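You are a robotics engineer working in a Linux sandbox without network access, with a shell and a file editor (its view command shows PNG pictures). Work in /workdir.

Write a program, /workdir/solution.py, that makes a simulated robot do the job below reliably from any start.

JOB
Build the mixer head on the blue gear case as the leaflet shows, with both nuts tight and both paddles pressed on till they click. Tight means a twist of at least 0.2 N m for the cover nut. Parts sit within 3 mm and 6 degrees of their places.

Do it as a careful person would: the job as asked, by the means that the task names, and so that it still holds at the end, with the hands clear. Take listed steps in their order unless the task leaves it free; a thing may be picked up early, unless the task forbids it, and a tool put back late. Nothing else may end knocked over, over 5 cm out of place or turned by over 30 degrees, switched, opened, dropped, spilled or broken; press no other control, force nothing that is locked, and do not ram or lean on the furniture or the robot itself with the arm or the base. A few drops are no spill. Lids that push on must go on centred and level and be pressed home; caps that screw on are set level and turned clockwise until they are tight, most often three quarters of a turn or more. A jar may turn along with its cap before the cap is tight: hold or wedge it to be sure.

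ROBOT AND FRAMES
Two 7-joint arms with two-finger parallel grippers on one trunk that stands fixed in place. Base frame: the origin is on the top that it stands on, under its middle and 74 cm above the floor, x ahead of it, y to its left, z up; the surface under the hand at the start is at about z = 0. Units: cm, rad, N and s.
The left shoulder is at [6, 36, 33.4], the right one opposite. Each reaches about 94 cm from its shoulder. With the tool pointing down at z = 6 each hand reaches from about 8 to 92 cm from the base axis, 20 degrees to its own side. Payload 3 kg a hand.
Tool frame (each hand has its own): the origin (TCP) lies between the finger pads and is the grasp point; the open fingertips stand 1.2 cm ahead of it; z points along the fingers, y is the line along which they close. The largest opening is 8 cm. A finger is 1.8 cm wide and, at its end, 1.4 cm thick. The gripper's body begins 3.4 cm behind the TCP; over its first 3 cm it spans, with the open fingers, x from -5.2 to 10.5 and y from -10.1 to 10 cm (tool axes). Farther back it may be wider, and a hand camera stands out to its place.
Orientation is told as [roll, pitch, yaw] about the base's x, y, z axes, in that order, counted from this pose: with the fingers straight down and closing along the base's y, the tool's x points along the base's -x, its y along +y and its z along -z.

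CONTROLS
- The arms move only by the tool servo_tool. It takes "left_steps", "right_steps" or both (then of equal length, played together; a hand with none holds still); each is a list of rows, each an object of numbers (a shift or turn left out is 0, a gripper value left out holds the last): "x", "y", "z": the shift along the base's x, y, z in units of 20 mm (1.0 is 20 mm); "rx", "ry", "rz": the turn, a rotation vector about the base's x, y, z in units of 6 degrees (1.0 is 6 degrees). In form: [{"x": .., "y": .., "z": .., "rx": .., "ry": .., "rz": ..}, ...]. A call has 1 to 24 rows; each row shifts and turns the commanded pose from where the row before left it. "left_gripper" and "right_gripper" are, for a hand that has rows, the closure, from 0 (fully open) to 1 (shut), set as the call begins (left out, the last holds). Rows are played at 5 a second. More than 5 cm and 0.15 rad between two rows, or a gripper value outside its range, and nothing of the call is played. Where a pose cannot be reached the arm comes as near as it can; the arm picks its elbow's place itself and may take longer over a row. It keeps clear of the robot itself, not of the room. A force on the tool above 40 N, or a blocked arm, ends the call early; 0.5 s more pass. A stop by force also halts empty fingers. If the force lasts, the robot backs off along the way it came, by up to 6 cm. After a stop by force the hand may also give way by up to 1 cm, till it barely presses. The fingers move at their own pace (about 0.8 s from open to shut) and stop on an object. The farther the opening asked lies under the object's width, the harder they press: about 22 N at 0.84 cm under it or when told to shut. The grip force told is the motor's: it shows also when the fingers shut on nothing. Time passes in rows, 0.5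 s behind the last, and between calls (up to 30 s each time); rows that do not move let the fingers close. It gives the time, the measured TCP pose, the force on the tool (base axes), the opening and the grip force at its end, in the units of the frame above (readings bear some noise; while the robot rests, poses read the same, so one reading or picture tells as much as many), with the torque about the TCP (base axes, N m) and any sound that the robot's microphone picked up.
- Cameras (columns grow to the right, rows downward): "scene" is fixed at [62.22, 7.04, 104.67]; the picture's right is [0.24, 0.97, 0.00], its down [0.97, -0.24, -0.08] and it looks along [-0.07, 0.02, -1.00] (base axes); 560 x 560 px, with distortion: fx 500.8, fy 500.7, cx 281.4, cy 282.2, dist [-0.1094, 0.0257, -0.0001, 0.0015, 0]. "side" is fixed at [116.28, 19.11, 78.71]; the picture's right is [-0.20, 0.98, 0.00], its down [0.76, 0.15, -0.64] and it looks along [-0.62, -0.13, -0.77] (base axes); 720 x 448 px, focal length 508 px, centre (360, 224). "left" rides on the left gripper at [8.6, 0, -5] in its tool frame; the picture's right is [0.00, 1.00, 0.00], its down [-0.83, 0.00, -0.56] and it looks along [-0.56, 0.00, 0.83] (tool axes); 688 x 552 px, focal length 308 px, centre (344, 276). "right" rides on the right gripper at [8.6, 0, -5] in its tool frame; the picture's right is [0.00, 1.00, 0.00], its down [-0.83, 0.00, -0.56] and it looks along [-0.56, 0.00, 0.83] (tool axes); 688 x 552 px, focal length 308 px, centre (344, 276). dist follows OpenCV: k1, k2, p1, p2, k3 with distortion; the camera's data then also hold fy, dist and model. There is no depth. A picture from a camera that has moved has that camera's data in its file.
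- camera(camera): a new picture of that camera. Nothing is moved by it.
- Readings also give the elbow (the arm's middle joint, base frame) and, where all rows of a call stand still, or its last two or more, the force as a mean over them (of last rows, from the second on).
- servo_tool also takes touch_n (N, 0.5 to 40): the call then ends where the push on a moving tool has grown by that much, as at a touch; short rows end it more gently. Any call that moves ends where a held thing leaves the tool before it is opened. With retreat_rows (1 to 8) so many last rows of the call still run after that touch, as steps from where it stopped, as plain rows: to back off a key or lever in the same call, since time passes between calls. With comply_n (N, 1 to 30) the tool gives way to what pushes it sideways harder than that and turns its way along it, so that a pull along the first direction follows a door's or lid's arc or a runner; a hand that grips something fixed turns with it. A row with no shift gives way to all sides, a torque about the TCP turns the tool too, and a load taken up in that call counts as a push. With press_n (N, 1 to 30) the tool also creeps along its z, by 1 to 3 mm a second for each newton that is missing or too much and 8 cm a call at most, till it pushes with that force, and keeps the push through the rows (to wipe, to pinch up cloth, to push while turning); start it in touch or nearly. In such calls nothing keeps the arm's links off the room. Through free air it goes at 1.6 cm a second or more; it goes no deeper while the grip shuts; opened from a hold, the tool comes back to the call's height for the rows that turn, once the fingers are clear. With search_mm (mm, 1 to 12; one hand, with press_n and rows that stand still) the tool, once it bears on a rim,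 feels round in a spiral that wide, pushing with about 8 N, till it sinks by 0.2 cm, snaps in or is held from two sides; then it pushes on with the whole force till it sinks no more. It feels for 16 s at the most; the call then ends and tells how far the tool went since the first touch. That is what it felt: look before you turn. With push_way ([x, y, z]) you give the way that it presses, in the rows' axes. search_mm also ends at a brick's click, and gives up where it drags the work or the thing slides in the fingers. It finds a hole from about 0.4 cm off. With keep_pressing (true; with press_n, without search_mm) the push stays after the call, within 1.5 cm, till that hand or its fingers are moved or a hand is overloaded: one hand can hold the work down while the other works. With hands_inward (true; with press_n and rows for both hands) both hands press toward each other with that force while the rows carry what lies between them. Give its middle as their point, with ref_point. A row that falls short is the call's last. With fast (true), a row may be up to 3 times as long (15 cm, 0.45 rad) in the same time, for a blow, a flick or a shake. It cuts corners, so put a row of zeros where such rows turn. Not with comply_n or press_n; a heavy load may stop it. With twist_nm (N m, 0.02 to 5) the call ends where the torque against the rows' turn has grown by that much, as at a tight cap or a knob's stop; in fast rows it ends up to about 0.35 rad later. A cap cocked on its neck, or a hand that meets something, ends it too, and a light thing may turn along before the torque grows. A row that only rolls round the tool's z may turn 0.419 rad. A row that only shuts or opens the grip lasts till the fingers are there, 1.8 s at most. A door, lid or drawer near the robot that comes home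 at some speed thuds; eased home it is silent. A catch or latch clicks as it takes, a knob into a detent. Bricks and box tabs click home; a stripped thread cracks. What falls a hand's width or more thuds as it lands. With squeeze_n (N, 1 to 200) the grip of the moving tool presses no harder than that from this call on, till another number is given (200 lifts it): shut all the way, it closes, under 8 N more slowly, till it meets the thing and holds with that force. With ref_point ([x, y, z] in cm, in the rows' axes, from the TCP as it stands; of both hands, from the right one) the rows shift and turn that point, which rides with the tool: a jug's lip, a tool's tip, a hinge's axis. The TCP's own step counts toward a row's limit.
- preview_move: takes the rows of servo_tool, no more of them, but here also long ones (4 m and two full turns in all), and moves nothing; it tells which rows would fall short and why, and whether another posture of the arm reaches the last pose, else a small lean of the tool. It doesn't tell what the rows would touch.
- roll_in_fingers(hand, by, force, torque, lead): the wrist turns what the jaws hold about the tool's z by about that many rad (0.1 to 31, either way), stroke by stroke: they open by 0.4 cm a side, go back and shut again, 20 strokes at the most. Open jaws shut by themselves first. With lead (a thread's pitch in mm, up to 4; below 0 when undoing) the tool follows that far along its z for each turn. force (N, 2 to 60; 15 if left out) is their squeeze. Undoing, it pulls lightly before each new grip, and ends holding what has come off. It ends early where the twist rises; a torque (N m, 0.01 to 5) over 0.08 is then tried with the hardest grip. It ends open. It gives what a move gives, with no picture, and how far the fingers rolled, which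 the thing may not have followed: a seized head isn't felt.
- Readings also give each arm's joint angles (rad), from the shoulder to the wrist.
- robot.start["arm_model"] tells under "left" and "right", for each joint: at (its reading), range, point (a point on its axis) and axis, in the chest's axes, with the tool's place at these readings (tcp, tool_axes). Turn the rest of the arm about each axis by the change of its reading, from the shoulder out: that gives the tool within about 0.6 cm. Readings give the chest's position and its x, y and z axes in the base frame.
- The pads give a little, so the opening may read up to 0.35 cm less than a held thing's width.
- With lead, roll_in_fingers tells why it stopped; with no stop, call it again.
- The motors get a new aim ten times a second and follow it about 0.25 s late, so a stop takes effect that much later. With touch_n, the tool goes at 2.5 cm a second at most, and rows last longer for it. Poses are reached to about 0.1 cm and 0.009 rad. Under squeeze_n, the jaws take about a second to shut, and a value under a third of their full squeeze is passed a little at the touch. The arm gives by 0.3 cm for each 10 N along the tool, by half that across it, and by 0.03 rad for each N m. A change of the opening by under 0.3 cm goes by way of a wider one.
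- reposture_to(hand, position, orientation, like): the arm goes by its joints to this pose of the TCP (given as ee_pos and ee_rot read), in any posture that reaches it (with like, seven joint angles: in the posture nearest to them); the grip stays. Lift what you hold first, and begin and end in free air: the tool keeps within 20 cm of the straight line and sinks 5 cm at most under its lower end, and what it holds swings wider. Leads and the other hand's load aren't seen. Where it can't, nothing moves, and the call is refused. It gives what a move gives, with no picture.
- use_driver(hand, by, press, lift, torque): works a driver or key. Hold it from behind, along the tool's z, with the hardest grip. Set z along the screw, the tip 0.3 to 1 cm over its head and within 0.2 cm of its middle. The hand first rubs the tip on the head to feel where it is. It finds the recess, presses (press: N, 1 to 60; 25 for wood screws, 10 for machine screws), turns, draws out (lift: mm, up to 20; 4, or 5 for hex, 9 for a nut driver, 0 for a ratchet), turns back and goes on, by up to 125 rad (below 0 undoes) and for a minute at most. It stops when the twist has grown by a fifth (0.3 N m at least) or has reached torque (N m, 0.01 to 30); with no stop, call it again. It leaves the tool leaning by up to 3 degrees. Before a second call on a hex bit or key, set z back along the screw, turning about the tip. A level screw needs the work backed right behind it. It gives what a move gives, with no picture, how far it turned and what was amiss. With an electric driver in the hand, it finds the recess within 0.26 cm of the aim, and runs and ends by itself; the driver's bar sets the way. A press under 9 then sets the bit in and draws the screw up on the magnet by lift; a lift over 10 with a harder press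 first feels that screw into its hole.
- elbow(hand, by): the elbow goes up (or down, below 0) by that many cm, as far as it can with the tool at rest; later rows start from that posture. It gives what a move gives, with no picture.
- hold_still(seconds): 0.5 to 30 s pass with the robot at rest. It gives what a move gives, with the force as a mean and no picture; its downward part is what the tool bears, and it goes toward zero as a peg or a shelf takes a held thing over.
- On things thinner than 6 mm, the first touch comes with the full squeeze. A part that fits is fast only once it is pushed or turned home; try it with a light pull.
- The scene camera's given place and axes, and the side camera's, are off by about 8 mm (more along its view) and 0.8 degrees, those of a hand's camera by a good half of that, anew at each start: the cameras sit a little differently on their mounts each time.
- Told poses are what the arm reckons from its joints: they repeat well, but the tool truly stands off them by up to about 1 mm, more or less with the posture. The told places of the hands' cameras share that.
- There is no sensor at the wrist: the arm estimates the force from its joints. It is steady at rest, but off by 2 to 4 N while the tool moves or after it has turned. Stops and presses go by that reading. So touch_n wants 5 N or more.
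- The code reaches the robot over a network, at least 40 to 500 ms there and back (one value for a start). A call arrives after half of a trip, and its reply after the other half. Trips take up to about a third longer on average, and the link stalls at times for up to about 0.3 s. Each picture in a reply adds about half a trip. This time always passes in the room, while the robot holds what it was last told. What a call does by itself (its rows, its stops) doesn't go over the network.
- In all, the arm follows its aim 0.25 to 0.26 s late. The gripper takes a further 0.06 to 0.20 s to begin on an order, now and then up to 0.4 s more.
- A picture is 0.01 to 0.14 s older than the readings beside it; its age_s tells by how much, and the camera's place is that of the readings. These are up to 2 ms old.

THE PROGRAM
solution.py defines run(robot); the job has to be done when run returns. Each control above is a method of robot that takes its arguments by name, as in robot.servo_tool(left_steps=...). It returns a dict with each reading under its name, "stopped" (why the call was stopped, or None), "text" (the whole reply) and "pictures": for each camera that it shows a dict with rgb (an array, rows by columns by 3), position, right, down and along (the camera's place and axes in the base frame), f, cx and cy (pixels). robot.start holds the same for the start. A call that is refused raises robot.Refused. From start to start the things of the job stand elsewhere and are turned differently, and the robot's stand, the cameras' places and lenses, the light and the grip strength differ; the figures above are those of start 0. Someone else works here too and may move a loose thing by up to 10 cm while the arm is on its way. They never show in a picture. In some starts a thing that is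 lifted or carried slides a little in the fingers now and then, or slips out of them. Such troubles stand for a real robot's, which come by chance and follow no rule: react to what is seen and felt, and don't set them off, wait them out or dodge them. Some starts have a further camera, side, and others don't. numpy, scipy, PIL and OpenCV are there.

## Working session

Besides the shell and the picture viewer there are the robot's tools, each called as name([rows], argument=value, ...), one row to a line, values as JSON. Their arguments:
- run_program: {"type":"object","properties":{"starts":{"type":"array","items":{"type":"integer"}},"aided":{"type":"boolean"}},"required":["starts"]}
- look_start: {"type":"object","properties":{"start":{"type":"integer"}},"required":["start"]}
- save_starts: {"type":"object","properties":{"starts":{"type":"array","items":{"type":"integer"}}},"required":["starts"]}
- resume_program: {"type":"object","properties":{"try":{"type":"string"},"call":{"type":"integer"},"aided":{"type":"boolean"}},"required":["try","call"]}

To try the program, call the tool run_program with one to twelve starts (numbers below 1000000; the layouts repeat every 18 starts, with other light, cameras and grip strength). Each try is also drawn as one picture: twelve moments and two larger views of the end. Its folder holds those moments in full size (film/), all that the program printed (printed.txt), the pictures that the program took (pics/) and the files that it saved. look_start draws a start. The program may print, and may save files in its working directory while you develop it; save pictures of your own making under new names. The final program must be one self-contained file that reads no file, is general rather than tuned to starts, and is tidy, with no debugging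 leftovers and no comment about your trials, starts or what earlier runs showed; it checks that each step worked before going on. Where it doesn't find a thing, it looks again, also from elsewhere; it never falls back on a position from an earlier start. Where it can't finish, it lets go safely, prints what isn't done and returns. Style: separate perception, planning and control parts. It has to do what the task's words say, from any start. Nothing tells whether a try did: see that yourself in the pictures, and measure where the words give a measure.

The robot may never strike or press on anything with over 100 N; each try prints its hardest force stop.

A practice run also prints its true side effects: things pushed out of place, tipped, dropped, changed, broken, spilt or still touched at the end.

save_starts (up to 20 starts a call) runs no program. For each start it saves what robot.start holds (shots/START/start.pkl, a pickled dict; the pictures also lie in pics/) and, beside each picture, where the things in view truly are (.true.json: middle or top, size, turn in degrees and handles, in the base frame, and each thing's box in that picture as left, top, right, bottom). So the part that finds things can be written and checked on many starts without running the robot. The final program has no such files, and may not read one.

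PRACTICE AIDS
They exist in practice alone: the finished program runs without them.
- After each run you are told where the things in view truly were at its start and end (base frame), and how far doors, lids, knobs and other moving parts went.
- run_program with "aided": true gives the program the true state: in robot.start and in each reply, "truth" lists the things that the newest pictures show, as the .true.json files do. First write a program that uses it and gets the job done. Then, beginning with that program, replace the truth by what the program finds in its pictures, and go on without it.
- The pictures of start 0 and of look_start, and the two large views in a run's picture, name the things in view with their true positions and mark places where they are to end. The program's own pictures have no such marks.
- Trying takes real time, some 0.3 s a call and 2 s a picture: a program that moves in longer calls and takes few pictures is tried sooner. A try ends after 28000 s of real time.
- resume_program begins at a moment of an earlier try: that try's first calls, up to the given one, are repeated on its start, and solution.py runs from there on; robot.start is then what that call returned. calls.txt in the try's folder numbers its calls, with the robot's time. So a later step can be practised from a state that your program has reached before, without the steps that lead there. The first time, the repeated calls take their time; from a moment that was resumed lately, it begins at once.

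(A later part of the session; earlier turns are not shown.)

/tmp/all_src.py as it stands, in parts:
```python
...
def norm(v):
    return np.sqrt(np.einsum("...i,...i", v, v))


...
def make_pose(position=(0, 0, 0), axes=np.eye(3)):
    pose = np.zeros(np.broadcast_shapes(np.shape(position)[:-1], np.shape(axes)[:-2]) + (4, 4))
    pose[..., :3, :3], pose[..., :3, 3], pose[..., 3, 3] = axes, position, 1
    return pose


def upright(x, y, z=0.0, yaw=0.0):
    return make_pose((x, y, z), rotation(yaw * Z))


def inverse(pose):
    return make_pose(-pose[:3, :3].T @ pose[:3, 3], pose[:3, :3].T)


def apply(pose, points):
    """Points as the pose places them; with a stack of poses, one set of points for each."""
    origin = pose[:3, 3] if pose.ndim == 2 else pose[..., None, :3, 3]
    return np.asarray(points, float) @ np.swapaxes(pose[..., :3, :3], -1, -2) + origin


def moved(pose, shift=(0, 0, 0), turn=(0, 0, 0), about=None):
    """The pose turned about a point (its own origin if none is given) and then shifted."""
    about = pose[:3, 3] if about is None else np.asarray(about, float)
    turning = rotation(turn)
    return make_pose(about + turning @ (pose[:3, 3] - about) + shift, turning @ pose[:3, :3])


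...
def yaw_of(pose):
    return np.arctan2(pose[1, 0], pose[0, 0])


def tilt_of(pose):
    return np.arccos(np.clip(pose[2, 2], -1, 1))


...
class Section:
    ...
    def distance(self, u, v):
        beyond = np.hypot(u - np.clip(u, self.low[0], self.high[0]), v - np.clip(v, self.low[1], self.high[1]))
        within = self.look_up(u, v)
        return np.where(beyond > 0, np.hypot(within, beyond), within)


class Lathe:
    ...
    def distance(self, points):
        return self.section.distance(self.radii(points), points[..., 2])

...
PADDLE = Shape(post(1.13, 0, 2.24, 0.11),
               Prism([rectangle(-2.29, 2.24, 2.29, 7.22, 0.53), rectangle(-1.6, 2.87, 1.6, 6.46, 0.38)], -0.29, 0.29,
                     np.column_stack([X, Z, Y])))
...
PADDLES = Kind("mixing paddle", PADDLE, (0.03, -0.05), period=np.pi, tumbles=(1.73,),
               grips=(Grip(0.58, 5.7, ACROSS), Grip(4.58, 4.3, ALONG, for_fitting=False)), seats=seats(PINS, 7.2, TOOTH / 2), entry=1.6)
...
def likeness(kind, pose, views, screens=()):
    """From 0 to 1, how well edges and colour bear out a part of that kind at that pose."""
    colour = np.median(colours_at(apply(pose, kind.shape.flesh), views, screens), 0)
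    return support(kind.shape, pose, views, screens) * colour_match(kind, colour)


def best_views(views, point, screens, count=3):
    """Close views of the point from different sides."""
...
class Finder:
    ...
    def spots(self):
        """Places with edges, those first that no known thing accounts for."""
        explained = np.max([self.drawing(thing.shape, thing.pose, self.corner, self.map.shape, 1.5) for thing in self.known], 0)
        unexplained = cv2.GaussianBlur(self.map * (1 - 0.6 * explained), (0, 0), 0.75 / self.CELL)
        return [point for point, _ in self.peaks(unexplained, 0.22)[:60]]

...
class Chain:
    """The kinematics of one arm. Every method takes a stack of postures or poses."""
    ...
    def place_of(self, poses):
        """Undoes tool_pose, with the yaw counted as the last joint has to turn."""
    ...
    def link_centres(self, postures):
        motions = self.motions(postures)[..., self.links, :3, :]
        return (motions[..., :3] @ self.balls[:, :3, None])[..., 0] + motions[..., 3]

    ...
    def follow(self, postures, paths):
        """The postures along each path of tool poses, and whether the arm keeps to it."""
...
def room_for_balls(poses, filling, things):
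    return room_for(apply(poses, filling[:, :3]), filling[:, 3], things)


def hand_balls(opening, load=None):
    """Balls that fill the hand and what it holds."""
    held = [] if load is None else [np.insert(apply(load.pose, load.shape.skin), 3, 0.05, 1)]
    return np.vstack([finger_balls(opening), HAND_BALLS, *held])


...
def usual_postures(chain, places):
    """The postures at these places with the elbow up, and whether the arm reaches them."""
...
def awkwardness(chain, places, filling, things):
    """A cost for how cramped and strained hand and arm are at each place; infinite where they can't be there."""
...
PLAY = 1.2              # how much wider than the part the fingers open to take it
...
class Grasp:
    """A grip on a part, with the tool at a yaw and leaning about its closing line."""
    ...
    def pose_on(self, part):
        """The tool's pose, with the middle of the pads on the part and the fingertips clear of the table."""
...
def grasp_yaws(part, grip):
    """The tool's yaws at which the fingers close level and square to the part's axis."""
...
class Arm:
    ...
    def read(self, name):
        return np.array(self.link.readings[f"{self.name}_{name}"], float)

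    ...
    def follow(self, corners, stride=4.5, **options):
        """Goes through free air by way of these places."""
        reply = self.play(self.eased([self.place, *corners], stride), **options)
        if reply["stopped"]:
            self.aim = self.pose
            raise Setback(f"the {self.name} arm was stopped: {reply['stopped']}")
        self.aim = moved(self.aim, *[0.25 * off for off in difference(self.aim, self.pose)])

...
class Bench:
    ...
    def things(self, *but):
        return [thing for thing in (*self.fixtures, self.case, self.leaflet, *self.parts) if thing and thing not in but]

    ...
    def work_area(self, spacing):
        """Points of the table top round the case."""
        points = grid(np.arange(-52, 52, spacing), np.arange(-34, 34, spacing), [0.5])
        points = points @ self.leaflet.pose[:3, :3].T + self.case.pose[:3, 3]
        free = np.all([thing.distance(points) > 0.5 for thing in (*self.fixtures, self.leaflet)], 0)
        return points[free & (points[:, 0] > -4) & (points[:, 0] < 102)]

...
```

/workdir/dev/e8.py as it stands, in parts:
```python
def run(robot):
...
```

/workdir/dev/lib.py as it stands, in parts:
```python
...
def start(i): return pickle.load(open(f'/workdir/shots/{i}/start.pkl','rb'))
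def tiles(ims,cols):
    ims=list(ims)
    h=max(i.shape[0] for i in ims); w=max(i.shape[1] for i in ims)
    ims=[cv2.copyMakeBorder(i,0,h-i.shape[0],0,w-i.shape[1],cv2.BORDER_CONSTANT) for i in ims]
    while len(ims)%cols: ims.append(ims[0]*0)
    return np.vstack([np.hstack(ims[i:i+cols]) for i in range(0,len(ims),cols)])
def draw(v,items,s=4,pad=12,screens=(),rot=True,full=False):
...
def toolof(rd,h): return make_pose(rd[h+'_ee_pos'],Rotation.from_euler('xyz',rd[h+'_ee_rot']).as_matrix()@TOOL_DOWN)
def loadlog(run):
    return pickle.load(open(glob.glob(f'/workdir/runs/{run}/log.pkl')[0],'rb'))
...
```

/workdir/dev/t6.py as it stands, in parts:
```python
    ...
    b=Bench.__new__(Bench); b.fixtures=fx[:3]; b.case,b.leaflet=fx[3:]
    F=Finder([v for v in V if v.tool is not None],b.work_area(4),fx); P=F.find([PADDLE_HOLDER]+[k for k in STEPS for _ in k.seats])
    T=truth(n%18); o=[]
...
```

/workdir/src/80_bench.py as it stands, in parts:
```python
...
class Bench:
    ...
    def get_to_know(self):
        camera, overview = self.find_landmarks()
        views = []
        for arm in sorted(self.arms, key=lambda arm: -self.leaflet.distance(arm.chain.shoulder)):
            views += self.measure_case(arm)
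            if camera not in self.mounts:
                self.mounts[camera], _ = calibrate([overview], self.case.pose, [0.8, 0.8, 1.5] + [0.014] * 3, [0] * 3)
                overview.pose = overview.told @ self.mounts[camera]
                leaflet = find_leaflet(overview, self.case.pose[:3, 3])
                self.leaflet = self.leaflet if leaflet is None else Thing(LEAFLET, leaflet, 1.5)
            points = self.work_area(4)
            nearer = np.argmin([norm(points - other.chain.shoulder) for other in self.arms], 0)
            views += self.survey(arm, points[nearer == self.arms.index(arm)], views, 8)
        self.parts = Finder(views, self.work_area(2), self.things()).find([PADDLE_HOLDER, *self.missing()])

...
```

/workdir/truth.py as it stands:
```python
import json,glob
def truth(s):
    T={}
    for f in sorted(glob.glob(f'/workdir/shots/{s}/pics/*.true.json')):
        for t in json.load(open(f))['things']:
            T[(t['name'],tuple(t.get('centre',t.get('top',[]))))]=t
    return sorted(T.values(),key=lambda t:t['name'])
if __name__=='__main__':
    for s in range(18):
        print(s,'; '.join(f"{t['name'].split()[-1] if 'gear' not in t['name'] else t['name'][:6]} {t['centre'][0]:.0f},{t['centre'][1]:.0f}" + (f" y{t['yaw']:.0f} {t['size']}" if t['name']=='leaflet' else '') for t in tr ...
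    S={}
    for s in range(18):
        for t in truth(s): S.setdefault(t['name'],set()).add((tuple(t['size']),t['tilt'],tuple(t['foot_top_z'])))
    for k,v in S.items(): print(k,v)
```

```bash
cd /workdir && cat > dev/s1.py <<'EOF'
exec(open('/workdir/dev/lib.py').read())
# true slides in the hand
for r in sys.argv[1:]:
    L=loadlog(r); o=[]; first=None
    for i,e in enumerate(L['log']):
        if not e['pictures'] or not e['truth']: continue
        h=list(e['pictures'])[0]; rd=e['readings']
        if h not in('left','right') : continue
        if rd[h+'_grip_force']<8 or rd[h+'_gripper_width']<.2: first=None; continue
        T=toolof(rd,h); key=[k for k in e['truth'][0] if 'mid' in k or 'cent' in k][0]
        if '-v' in sys.argv and not o: print(e['truth'][0])
        ring=abs(rd[h+'_gripper_width']-.55)<.1 and T[2,3]<3 if first is None else first[0]=='sealing ring'
        c=[(t['name'],apply(inverse(T),t[key]),t) for t in e['truth'] if key in t and (t['name']=='sealing ring')==ring]
        if not c: continue
        n,p,t=min(c,key=lambda x:norm(x[1]-(0,0,1)))
        if first is None: first=(n,p)
        elif norm(p-first[1])>.17: o.append(f"#{i+1} {n} {p-first[1]} {[(k,v) for k,v in t.items() if 'tilt' in k or 'lean' in k]}")
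    print(r,*o,sep='\n   ')
print(t)
EOF
python3 dev/s1.py 010_start0 010_start7 010_start9 010_start11; grep -h " hold \| case " runs/010_start{7,11}/printed.txt | cut -c1-150
```

```text
010_start0
010_start7
   #132 bronze bush [-0.2  -0.18 -0.03] [('tilt', 1)]
   #197 planet gear [-0.15  0.04  0.12] [('tilt', 0)]
   #216 sealing ring [ 0.02 -0.02  0.96] [('tilt', 5)]
   #391 shaft seal [-0.14 -0.09  0.02] [('tilt', 0)]
010_start9
010_start11
{'name': 'mixing paddle', 'centre': [47.8, 1.9, 13.8], 'size': [4.6, 2.3, 7.2], 'yaw': -167.0, 'tilt': 1, 'foot_top_z': [10.2, 17.4]}
#111 166s hold [-0.02  0.06 -0.  ] 0.44 [-0.51  0.02  0.28] [-0.   -0.05  0.  ] 0.43
#111 166s case [-0.05 -0.03  0.04] 0.76 lag [0.02 0.   0.01]
#132 198s hold [-0.    0.13 -0.  ] 0.73 [0.01 0.13 0.04] [-0.    0.05 -0.  ] 0.71
#132 198s case [-0.05  0.14  0.01] 0.6 lag [ 0.02  0.02 -0.02]
#150 221s hold [0.03 0.01 0.  ] 0.44 [-0.16 -0.01  0.12] [-0.01 -0.   -0.01] 0.55
#150 221s case [-0.06  0.08 -0.01] 0.47 lag [ 0.01 -0.02  0.01]
#172 258s hold [-0.01 -0.02 -0.  ] 0.5 [ 0.12 -0.02 -0.14] [-0. -0.  0.] 0.61
#172 258s case [-0.05  0.14  0.06] 0.7 lag [ 0.01 -0.04 -0.01]
#197 301s hold [ 0.02  0.07 -0.  ] 0.6 [ 0.07  0.08 -0.02] [-0.    0.   -0.01] 0.62
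#197 301s case [-0.05  0.16  0.02] 0.71 lag [-0.01 -0.04 -0.02]
#216 330s hold [-0.03 -0.06 -0.  ] 0.23 [ 0.1  -0.    0.29] [-0.01 -0.05  0.  ] 0.47
#216 330s case [ 0.01 -0.   -0.02] 0.25 lag [ 0.01  0.05 -0.02]
#234 352s hold [ 0.03  0.01 -0.  ] 0.3 [ 0.1   0.03 -0.13] [0.   0.   0.01] 0.66
#234 352s case [-0.04  0.06  0.  ] 0.72 lag [ 0.04 -0.03 -0.02]
#260 398s hold [ 0.   -0.01  0.  ] 0.4 [-0.11 -0.04  0.06] [-0.   -0.03  0.  ] 0.49
#260 398s case [-0.02  0.02 -0.  ] 0.33 lag [-0.02  0.01 -0.02]
#321 500s hold [-0.01 -0.06 -0.  ] 0.44 [-0.14 -0.06  0.05] [-0.   -0.02  0.  ] 0.49
#321 500s case [0.   0.01 0.  ] 0.28 lag [-0.03 -0.01 -0.02]
#391 628s hold [-0.01  0.04  0.  ] 0.61 [-0.11  0.03  0.05] [ 0.   -0.04  0.  ] 0.68
#391 628s case [-0. -0. -0.] 0.28 lag [-0.03  0.05  0.01]
#409 654s hold [-0.06  0.01 -0.  ] 0.59 [-0.2 -0.   0.1] [-0.   -0.02  0.  ] 0.61
#409 654s case [0.01 0.01 0.  ] 0.28 lag [-0.02  0.01  0.03]
#429 686s hold [0.05 0.08 0.  ] 0.61 [ 0.01  0.08 -0.03] [-0.01 -0.05  0.03] 0.71
#429 686s case [0. 0. 0.] 0.2 lag [0.05 0.04 0.01]
#449 714s hold [ 0.   -0.01 -0.  ] 0.65 [ 0.09 -0.   -0.17] [-0.01 -0.04  0.  ] 0.65
#449 714s case [ 0.  0. -0.] 0.19 lag [-0.05  0.02  0.05]
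#100 211s hold [-0.02 -0.02  0.  ] 0.78 [ 0.   -0.02  0.01] [-0.    0.03 -0.  ] 0.8
#100 211s case [-0.03 -0.03  0.03] 0.68 lag [0.01 0.   0.01]
#125 262s hold [0.09 0.05 0.  ] 0.61 [-0.04  0.05  0.14] [-0.    0.01  0.  ] 0.65
#142 290s hold [0.11 0.07 0.  ] 0.67 [0.07 0.07 0.06] [-0.    0.02  0.  ] 0.73
#142 290s case [ 0.03 -0.06 -0.01] 0.36 lag [-0.01 -0.02  0.04]
#164 335s hold [-0.07  0.06  0.  ] 0.57 [-0.17  0.06  0.04] [-0.   -0.01  0.  ] 0.59
#164 335s case [ 0.02 -0.05 -0.01] 0.71 lag [ 0.04 -0.01 -0.02]
#191 392s hold [-0.02 -0.01 -0.  ] 0.58 [ 0.03 -0.02 -0.05] [ 0.    0.   -0.08] 0.63
#191 392s case [-0.02  0.03 -0.01] 0.74 lag [ 0.03  0.01 -0.03]
#210 429s hold [-0.02  0.03 -0.  ] 0.54 [ 0.08  0.04 -0.1 ] [ 0.   -0.01 -0.  ] 0.57
#227 456s hold [ 0.05  0.01 -0.  ] 0.59 [ 0.11  0.01 -0.05] [-0. -0. -0.] 0.65
#227 456s case [ 0.02 -0.02  0.01] 0.74 lag [ 0.02  0.02 -0.01]
#245 490s hold [-0.11  0.09  0.02] 0.53 [-0.09  0.11 -0.  ] [-0.01  0.    0.  ] 0.56
#245 490s case [ 0.04 -0.01 -0.  ] 0.65 lag [-0.04 -0.01  0.04]
#263 520s hold [-0.07  0.08  0.  ] 0.65 [-0.08  0.08  0.01] [ 0. -0.  0.] 0.65
#263 520s case [-0.02 -0.    0.  ] 0.67 lag [-0.    0.01  0.03]
#286 565s hold [-0.02  0.04 -0.  ] 0.41 [-0.33  0.05  0.16] [-0.   -0.03  0.  ] 0.47
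#286 565s case [0.01 0.   0.  ] 0.33 lag [ 0.03 -0.05  0.04]
#350 704s hold [0.03 0.07 0.  ] 0.36 [-0.02  0.12  0.03] [-0.   -0.02 -0.  ] 0.46
#367 731s hold [-0.06  0.04 -0.  ] 0.44 [-0.31  0.06  0.12] [-0.   -0.03  0.  ] 0.53
#367 731s case [ 0.   -0.12 -0.01] 0.63 lag [0.04 0.04 0.01]
#439 892s hold [ 0.01 -0.07 -0.  ] 0.66 [-0.07 -0.08  0.05] [ 0.   -0.02  0.  ] 0.71
#439 892s case [0. 0. 0.] 0.18 lag [ 0.05 -0.02  0.03]
#457 924s hold [-0.03  0.01 -0.  ] 0.6 [-0.16  0.02  0.09] [ 0.   -0.03  0.  ] 0.65
#457 924s case [ 0.01 -0.09  0.  ] 0.83 lag [-0.   -0.03 -0.02]
#477 963s hold [ 0.02 -0.03  0.  ] 0.62 [-0.01 -0.07 -0.01] [ 0.01 -0.01 -0.01] 0.69
#477 963s case [0. 0. 0.] 0.14 lag [ 0.01 -0.03 -0.02]
#500 1009s hold [ 0.06 -0.05  0.  ] 0.53 [ 0.09 -0.13  0.11] [0.02 0.12 0.  ] 0.55
#500 1009s case [-0.02 -0.02 -0.  ] 0.77 lag [ 0.07 -0.03 -0.02]
```

```bash
cd /workdir && cat >> dev/lib.py <<'EOF'
class Replay:
    """plays a log back, whatever is asked"""
    class Refused(Exception): pass
    def __init__(self,L,stop=10**9): self.start=L['start']; self.log=L['log']; self.i=0; self.stop=min(stop,len(self.log))
    def __getattr__(self,name):
        def call(**k):
            if self.i>=self.stop: raise StopIteration
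            e=self.log[self.i]; self.i+=1; assert e['control']==name,(self.i,name,e['control'])
            return {**e['readings'],'pictures':{c:{**p,'rgb':cv2.imdecode(p['rgb'],1)} for c,p in e['pictures'].items()}}
        return call
EOF
cat > /tmp/a.py <<'EOF'
exec(open('/workdir/dev/lib.py').read())
B=[]
def note(*a):
    if isinstance(a[0],Bench): B.append(a[0])
L=loadlog('010_start9')
try: run(Replay(L))
except (Setback,StopIteration) as e: print(repr(e))
b=B[0]
for p in b.parts: print(p.kind.name,p.middle,p.fitted,round(tilt_of(p.pose),2),round(yaw_of(p.pose),2))
p=[p for p in b.parts if p.kind is PADDLES and not p.fitted][0]
for arm in b.arms:
  for grip in p.kind.grips:
    for yaw in grasp_yaws(p,grip):
        g=Grasp(grip,yaw,0); T=g.pose_on(p); f=hand_balls(grip.width+PLAY); pl=arm.chain.place_of(T[None])
        print(arm.name,round(yaw,2),awkwardness(arm.chain,pl,f,b.things(p)),room_for_balls(T[None],f,b.things(p)).min(),usual_postures(arm.chain,pl),np.min(p.distance(apply(T,f[:,:3]))-f[:,3]))
EOF
OMP_NUM_THREADS=1 python3 /tmp/a.py
```

```text
Setback('no way was found to take a mixing paddle')
paddle holder [84.32 12.89  1.2 ] False 0.0 2.52
mixing paddle [46.84  0.49  1.55] False 1.74 1.58
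bronze bush [47.86  1.88  3.77] True 0.0 -0.2
bronze bush [54.23  1.88  3.72] True 0.0 -0.98
sun gear [51.05  1.83  5.14] True 0.01 -0.37
planet gear [47.87  1.88  6.03] True 0.01 0.6
planet gear [54.25  1.82  6.15] True 0.01 0.2
sealing ring [51.06  1.88  4.58] True 0.0 -0.39
gear cover [51.06  1.86  6.07] True 0.0 -0.0
cover nut [51.04 -2.54  6.73] True 0.0 0.0
cover nut [51.01  6.31  6.67] True 0.0 0.39
shaft seal [47.85  1.87  6.14] True 0.0 1.18
shaft seal [54.24  1.87  6.21] True 0.0 0.79
mixing paddle [47.84  1.84 10.78] True 0.0 0.16
left -3.13 [inf] -3.0490727593182214 (array([[ 0.55,  0.59,  0.12,  2.16, -0.18,  0.4 , -2.31]]), array([ True])) 0.5899999976158142
left 0.01 [inf] -3.0490727593182214 (array([[ 0.82,  0.59, -0.11,  2.16,  0.16,  0.39,  0.59]]), array([ True])) 0.5899999976158142
right -3.13 [inf] -3.0490727593182214 (array([[ 0.57,  0.6 ,  0.13,  2.14, -0.18,  0.41, -2.32]]), array([ True])) 0.5899999976158142
right 0.01 [inf] -3.0490727593182214 (array([[ 0.84,  0.6 , -0.11,  2.14,  0.16,  0.41,  0.59]]), array([ True])) 0.5899999976158142
```

```bash
cd /workdir && cat > /tmp/a.py <<'EOF'
import sys; sys.argv=['','010_start9']
exec(open('/workdir/dev/t6.py').read().replace('work_area(4)','work_area(2)'))
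for sc,p,col,su in FITS:
    if p.kind is PADDLES: print(round(sc,2),round(su,2),p.middle,round(tilt_of(p.pose),2),round(yaw_of(p.pose),2),col)
F.known=fx; print(np.array(F.spots())[:,:2].round().tolist())
T=upright(65.1,-6.7,0,0); vs=best_views(F.views,T[:3,3],fx); print(likeness(PADDLES,T,vs,fx))
m=cv2.cvtColor(cv2.resize((F.map*255).clip(0,255).astype(np.uint8),None,fx=1.2,fy=1.2),cv2.COLOR_GRAY2BGR)
cv2.imwrite('v/a.png',tiles([m]+[draw(v,[(PADDLE,T)],400,30) for v in vs],4))
EOF
OMP_NUM_THREADS=1 python3 /tmp/a.py
```

```text
010_start9 14 20s bronze  0.63; bronze  0.73; cover n 0.66; cover n 0.67; gear co 0.68; mixing  0.61; mixing  0.61 ERR 19.7 [46.84  0.49  1.55] tilt 1.74; paddle  0.66; planet  0.51; planet  0.51; sealing 0.67; shaft s 0.75; shaft s 0.82; sun gea 0.58 
    wrong [(0.61, 'mixing ', '[47.  0.  2.]'), (0.35, 'sun gea', '[ 36. -13.   2.]'), (0.33, 'sun gea', '[36. -1.  2.]')]
0.61 0.61 [86.45 21.92  3.61] 0.0 0.51 [ 0.02 -0.04 -0.55]
0.46 0.46 [65.08 -6.69  3.62] 0.0 0.02 [ 0.02 -0.04 -0.44]
0.61 0.61 [46.84  0.49  1.55] 1.74 1.58 [ 0.09 -0.02 -0.21]
[[36.0, -13.0], [36.0, -1.0], [71.0, 4.0], [77.0, -15.0], [57.0, -10.0], [69.0, 4.0], [41.0, 15.0], [21.0, -12.0], [66.0, 4.0], [11.0, 13.0], [35.0, -6.0], [86.0, 22.0], [23.0, 12.0], [18.0, 17.0], [22.0, 8.0], [51.0, 13.0], [66.0, -7.0], [48.0, -12.0], [69.0, -0.0], [9.0, -28.0], [79.0, 10.0], [8.0, 27.0], [73.0, -0.0], [81.0, 14.0], [87.0, 16.0], [82.0, 10.0], [68.0, 9.0], [82.0, 7.0], [13.0, -33.0], [62.0, 7.0], [4.0, -27.0], [63.0, 1.0], [62.0, 4.0], [5.0, 5.0], [89.0, 17.0], [49.0, -4.0], [13.0, 34.0], [43.0, 22.0], [86.0, 10.0], [52.0, -4.0], [51.0, 8.0], [54.0, 7.0], [6.0, -1.0], [12.0, 30.0], [38.0, 22.0], [46.0, 23.0], [32.0, 23.0], [50.0, 22.0], [55.0, -2.0], [45.0, 2.0], [58.0, -5.0], [1.0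, 27.0], [4.0, -4.0], [54.0, 22.0], [60.0, 22.0], [-2.0, -5.0], [-3.0, 5.0], [57.0, 2.0]]
0.4354582811831597
```

View /workdir/v/a.png

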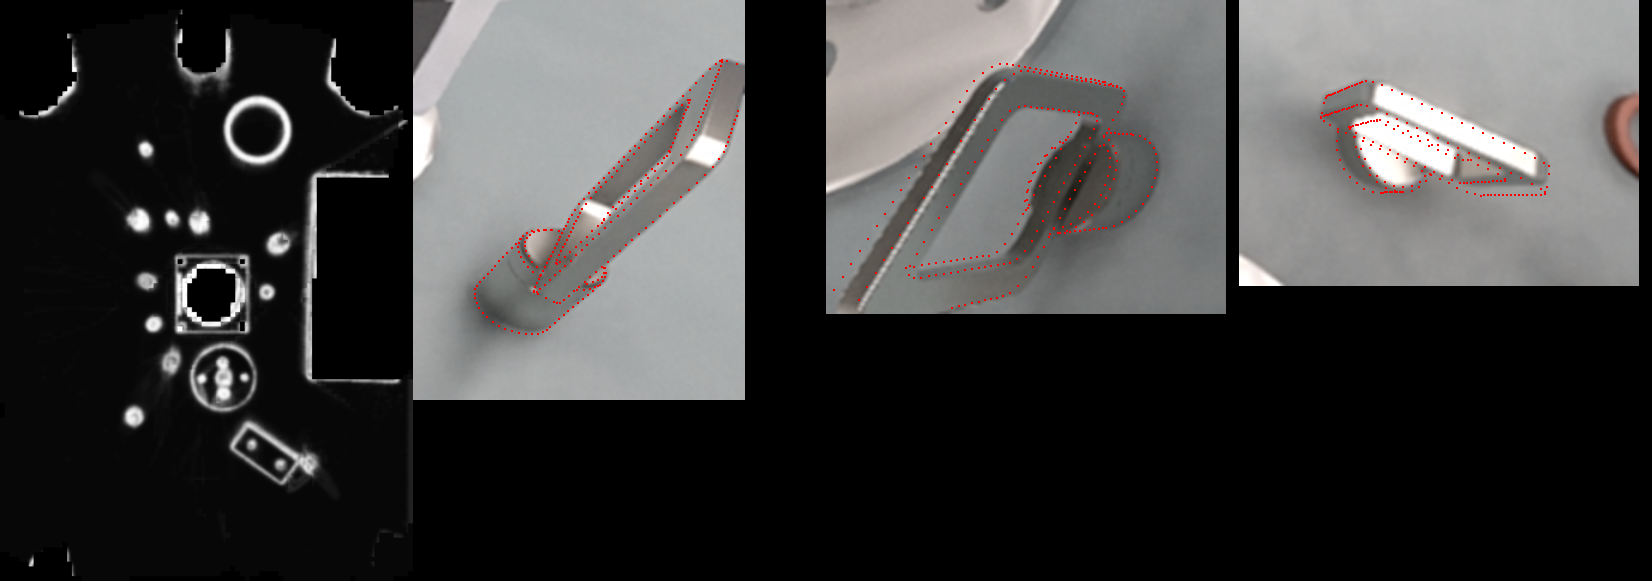

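```bash
cd /workdir && cat > dev/k1.py <<'EOF'
exec(open('/workdir/dev/lib.py').read())
D=[]
for r in ('010_start0','010_start7','010_start9','010_start11'):
    L=loadlog(r); prev=L['start']; ch={h:Chain(prev['arm_model'][h],make_pose(prev['chest position'],np.transpose(prev['chest axes']))) for h in('left','right')}
    for i,e in enumerate(L['log']):
        rd=e['readings']
        if e['control']=='servo_tool' and not rd['stopped']:
            h='left' if 'left_steps' in e['args'] else 'right'
            T=toolof(prev,h); P=[]
            for s in e['args'][h+'_steps']:
                T=moved(T,2*np.array([s['x'],s['y'],s['z']]),np.radians(6)*np.array([s['rx'],s['ry'],s['rz']])); P.append(T)
            D.append((r,i,e['where'][-4:],ch[h],np.array(prev[h+'_joint angles']),np.array(P),np.array(rd[h+'_joint angles']),rd['clock']-prev['clock']))
        prev=rd
if __name__=='__main__':
  E=[]
  for r,i,w,c,q0,P,q1,dt in D:
    q=c.follow(q0,P[None])[0][0,-1]
    E.append((norm(c.link_centres(q)-c.link_centres(q1)).max(),r,i,w[0],len(P),q0,q,q1))
  e=np.array([x[0] for x in E]); print(len(e),np.percentile(e,[50,75,90,97,100]))
  for x in sorted(E,key=lambda x:-x[0])[:60:4]: print('%.1f'%x[0],*x[1:])
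  print()
  for r,i,w,c,q0,P,q1,dt in D:
    if r=='010_start9' and 252<i<275: print(i,len(P),q1,round(dt,1))
EOF
OMP_NUM_THREADS=1 python3 dev/k1.py; python3 -c "
import pickle;s=pickle.load(open('shots/0/start.pkl','rb'));print(s['arm_model']['left']['range'],s['arm_model']['right']['range'])"
```

```text
1134 [0.14 0.24 0.37 0.57 4.49]
4.5 010_start7 25 survey 5 [ 0.01 -0.81  0.6   2.82  0.48  1.09 -3.48] [ 0.3  -0.86  0.71  2.81  0.58  1.13 -3.56] [ 0.44 -0.79  0.58  2.82  0.45  1.07 -3.45]
2.4 010_start11 19 survey 9 [ 0.04  0.52  0.67  2.09 -0.5   0.7  -2.75] [-0.02 -0.84  0.64  2.82  0.51  1.11 -3.5 ] [ 0.05 -0.8   0.56  2.82  0.45  1.08 -3.45]
1.7 010_start9 28 survey 11 [-0.65 -0.56  0.99  2.78  0.67  0.81 -2.07] [-2.46 -0.8   2.38  1.45  0.58  1.13 -1.89] [-2.41 -0.84  2.3   1.44  0.65  1.16 -1.92]
1.2 010_start11 86 approach 21 [ 0.96  1.13 -1.2   1.3   1.03  1.37  1.09] [ 2.45  0.48 -2.03  2.09  0.44  1.3  -1.12] [ 2.42  0.51 -2.02  2.09  0.47  1.31 -1.14]
1.1 010_start11 153 approach 15 [-0.35  0.12  1.18  2.35 -0.16  0.75  0.91] [ 0.27  0.5   0.9   2.31 -0.69  0.62  1.7 ] [ 0.31  0.47  0.85  2.32 -0.65  0.6   1.67]
0.9 010_start11 28 survey 11 [-0.7  -0.5   0.78  2.83  0.53  0.75 -1.96] [-0.46  0.82  0.8   1.44 -0.61  1.14 -1.27] [-0.43  0.8   0.75  1.45 -0.58  1.12 -1.28]
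0.8 010_start0 43 use 15 [ 0.79  1.   -1.28  1.36  0.95  1.45  1.06] [ 1.66  0.61 -2.43  2.26  0.38  1.38 -1.14] [ 1.64  0.62 -2.42  2.27  0.4   1.39 -1.15]
0.6 010_start9 306 approach 17 [-0.58 -0.44 -0.02  2.29 -0.    1.29 -0.77] [ 0.06  0.9   0.33  1.34 -0.31  0.95  1.63] [ 0.08  0.89  0.29  1.34 -0.28  0.95  1.61]
0.6 010_start11 77 survey 20 [ 1.7  -0.83 -0.41  2.32 -0.3   1.6  -0.53] [ 0.83  0.94 -0.88  1.03  0.68  1.42 -1.83] [ 0.81  0.93 -0.84  1.03  0.65  1.42 -1.82]
0.6 010_start0 376 fill 17 [0.67 0.73 0.   1.67 0.   0.74 1.67] [-0.02  0.97  0.84  1.63 -0.85  0.94 -2.77] [ 0.    0.96  0.82  1.63 -0.84  0.94 -2.77]
0.6 010_start11 198 approach 15 [-0.36  0.8   1.03  2.01 -0.92  0.89 -1.89] [-0.28  0.49  1.12  2.45 -0.31  0.72 -0.38] [-0.27  0.47  1.11  2.45 -0.3   0.71 -0.39]
0.5 010_start11 83 survey 24 [ 0.77  0.8  -0.96  1.35  0.65  1.32 -1.9 ] [ 0.97  1.14 -1.22  1.3   1.05  1.38  1.08] [ 0.96  1.13 -1.2   1.3   1.03  1.37  1.09]
0.5 010_start0 293 fill 13 [-0.27  0.91  0.92  1.85 -0.94  0.89 -2.67] [ 0.46  0.6   0.11  1.91 -0.11  0.63  1.75] [ 0.48  0.61  0.08  1.9  -0.07  0.63  1.72]
0.5 010_start9 400 take 5 [-0.02  0.3   0.45  2.39 -0.28  0.49 -0.31] [ 0.09  0.5   0.31  2.35 -0.45  0.35 -0.18] [ 0.07  0.51  0.34  2.34 -0.48  0.35 -0.16]
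0.5 010_start0 260 fill 9 [ 0.    0.7   0.59  1.89 -0.56  0.72 -0.47] [-0.29  0.92  0.95  1.84 -0.95  0.92 -2.68] [-0.28  0.91  0.94  1.85 -0.94  0.91 -2.69]

253 13 [ 1.01  0.54 -0.29  2.05  0.27  0.59  1.5 ] 3.4
255 1 [ 1.    0.54 -0.29  2.05  0.27  0.59  1.5 ] 1.3
256 17 [ 0.1   0.63  0.61  2.02 -0.59  0.66 -2.84] 4.0
257 1 [ 0.1   0.63  0.61  2.02 -0.59  0.67 -2.84] 1.5
258 13 [ 1.    0.54 -0.29  2.05  0.27  0.59  1.51] 3.3
260 1 [ 1.    0.54 -0.29  2.05  0.26  0.6   1.5 ] 1.5
261 17 [ 0.09  0.63  0.61  2.02 -0.59  0.67 -2.83] 4.2
262 1 [ 0.09  0.63  0.61  2.02 -0.59  0.67 -2.83] 1.9
263 13 [ 1.    0.54 -0.29  2.05  0.27  0.59  1.51] 3.4
265 1 [ 1.    0.54 -0.28  2.05  0.27  0.59  1.5 ] 1.7
266 17 [ 0.09  0.64  0.61  2.02 -0.6   0.66 -2.83] 4.0
267 1 [ 0.09  0.64  0.61  2.02 -0.6   0.66 -2.83] 1.8
268 13 [ 1.    0.55 -0.29  2.04  0.27  0.59  1.51] 3.2
270 1 [ 1.    0.55 -0.29  2.04  0.27  0.59  1.5 ] 1.4
271 17 [ 0.07  0.65  0.63  2.02 -0.62  0.66 -2.81] 4.0
272 1 [ 0.07  0.65  0.63  2.02 -0.62  0.66 -2.81] 1.7
273 13 [ 0.99  0.55 -0.27  2.05  0.26  0.58  1.51] 3.2
[[-2.86234, 2.86234], [-1.72788, 1.72788], [-2.86234, 2.86234], [0.10472, 3.03687], [-2.86234, 2.86234], [-0.57596, 3.12414], [-3.64774, 2.07694]] [[-2.86234, 2.86234], [-1.72788, 1.72788], [-2.86234, 2.86234], [0.10472, 3.03687], [-2.86234, 2.86234], [-0.57596, 3.12414], [-3.64774, 2.07694]]
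```

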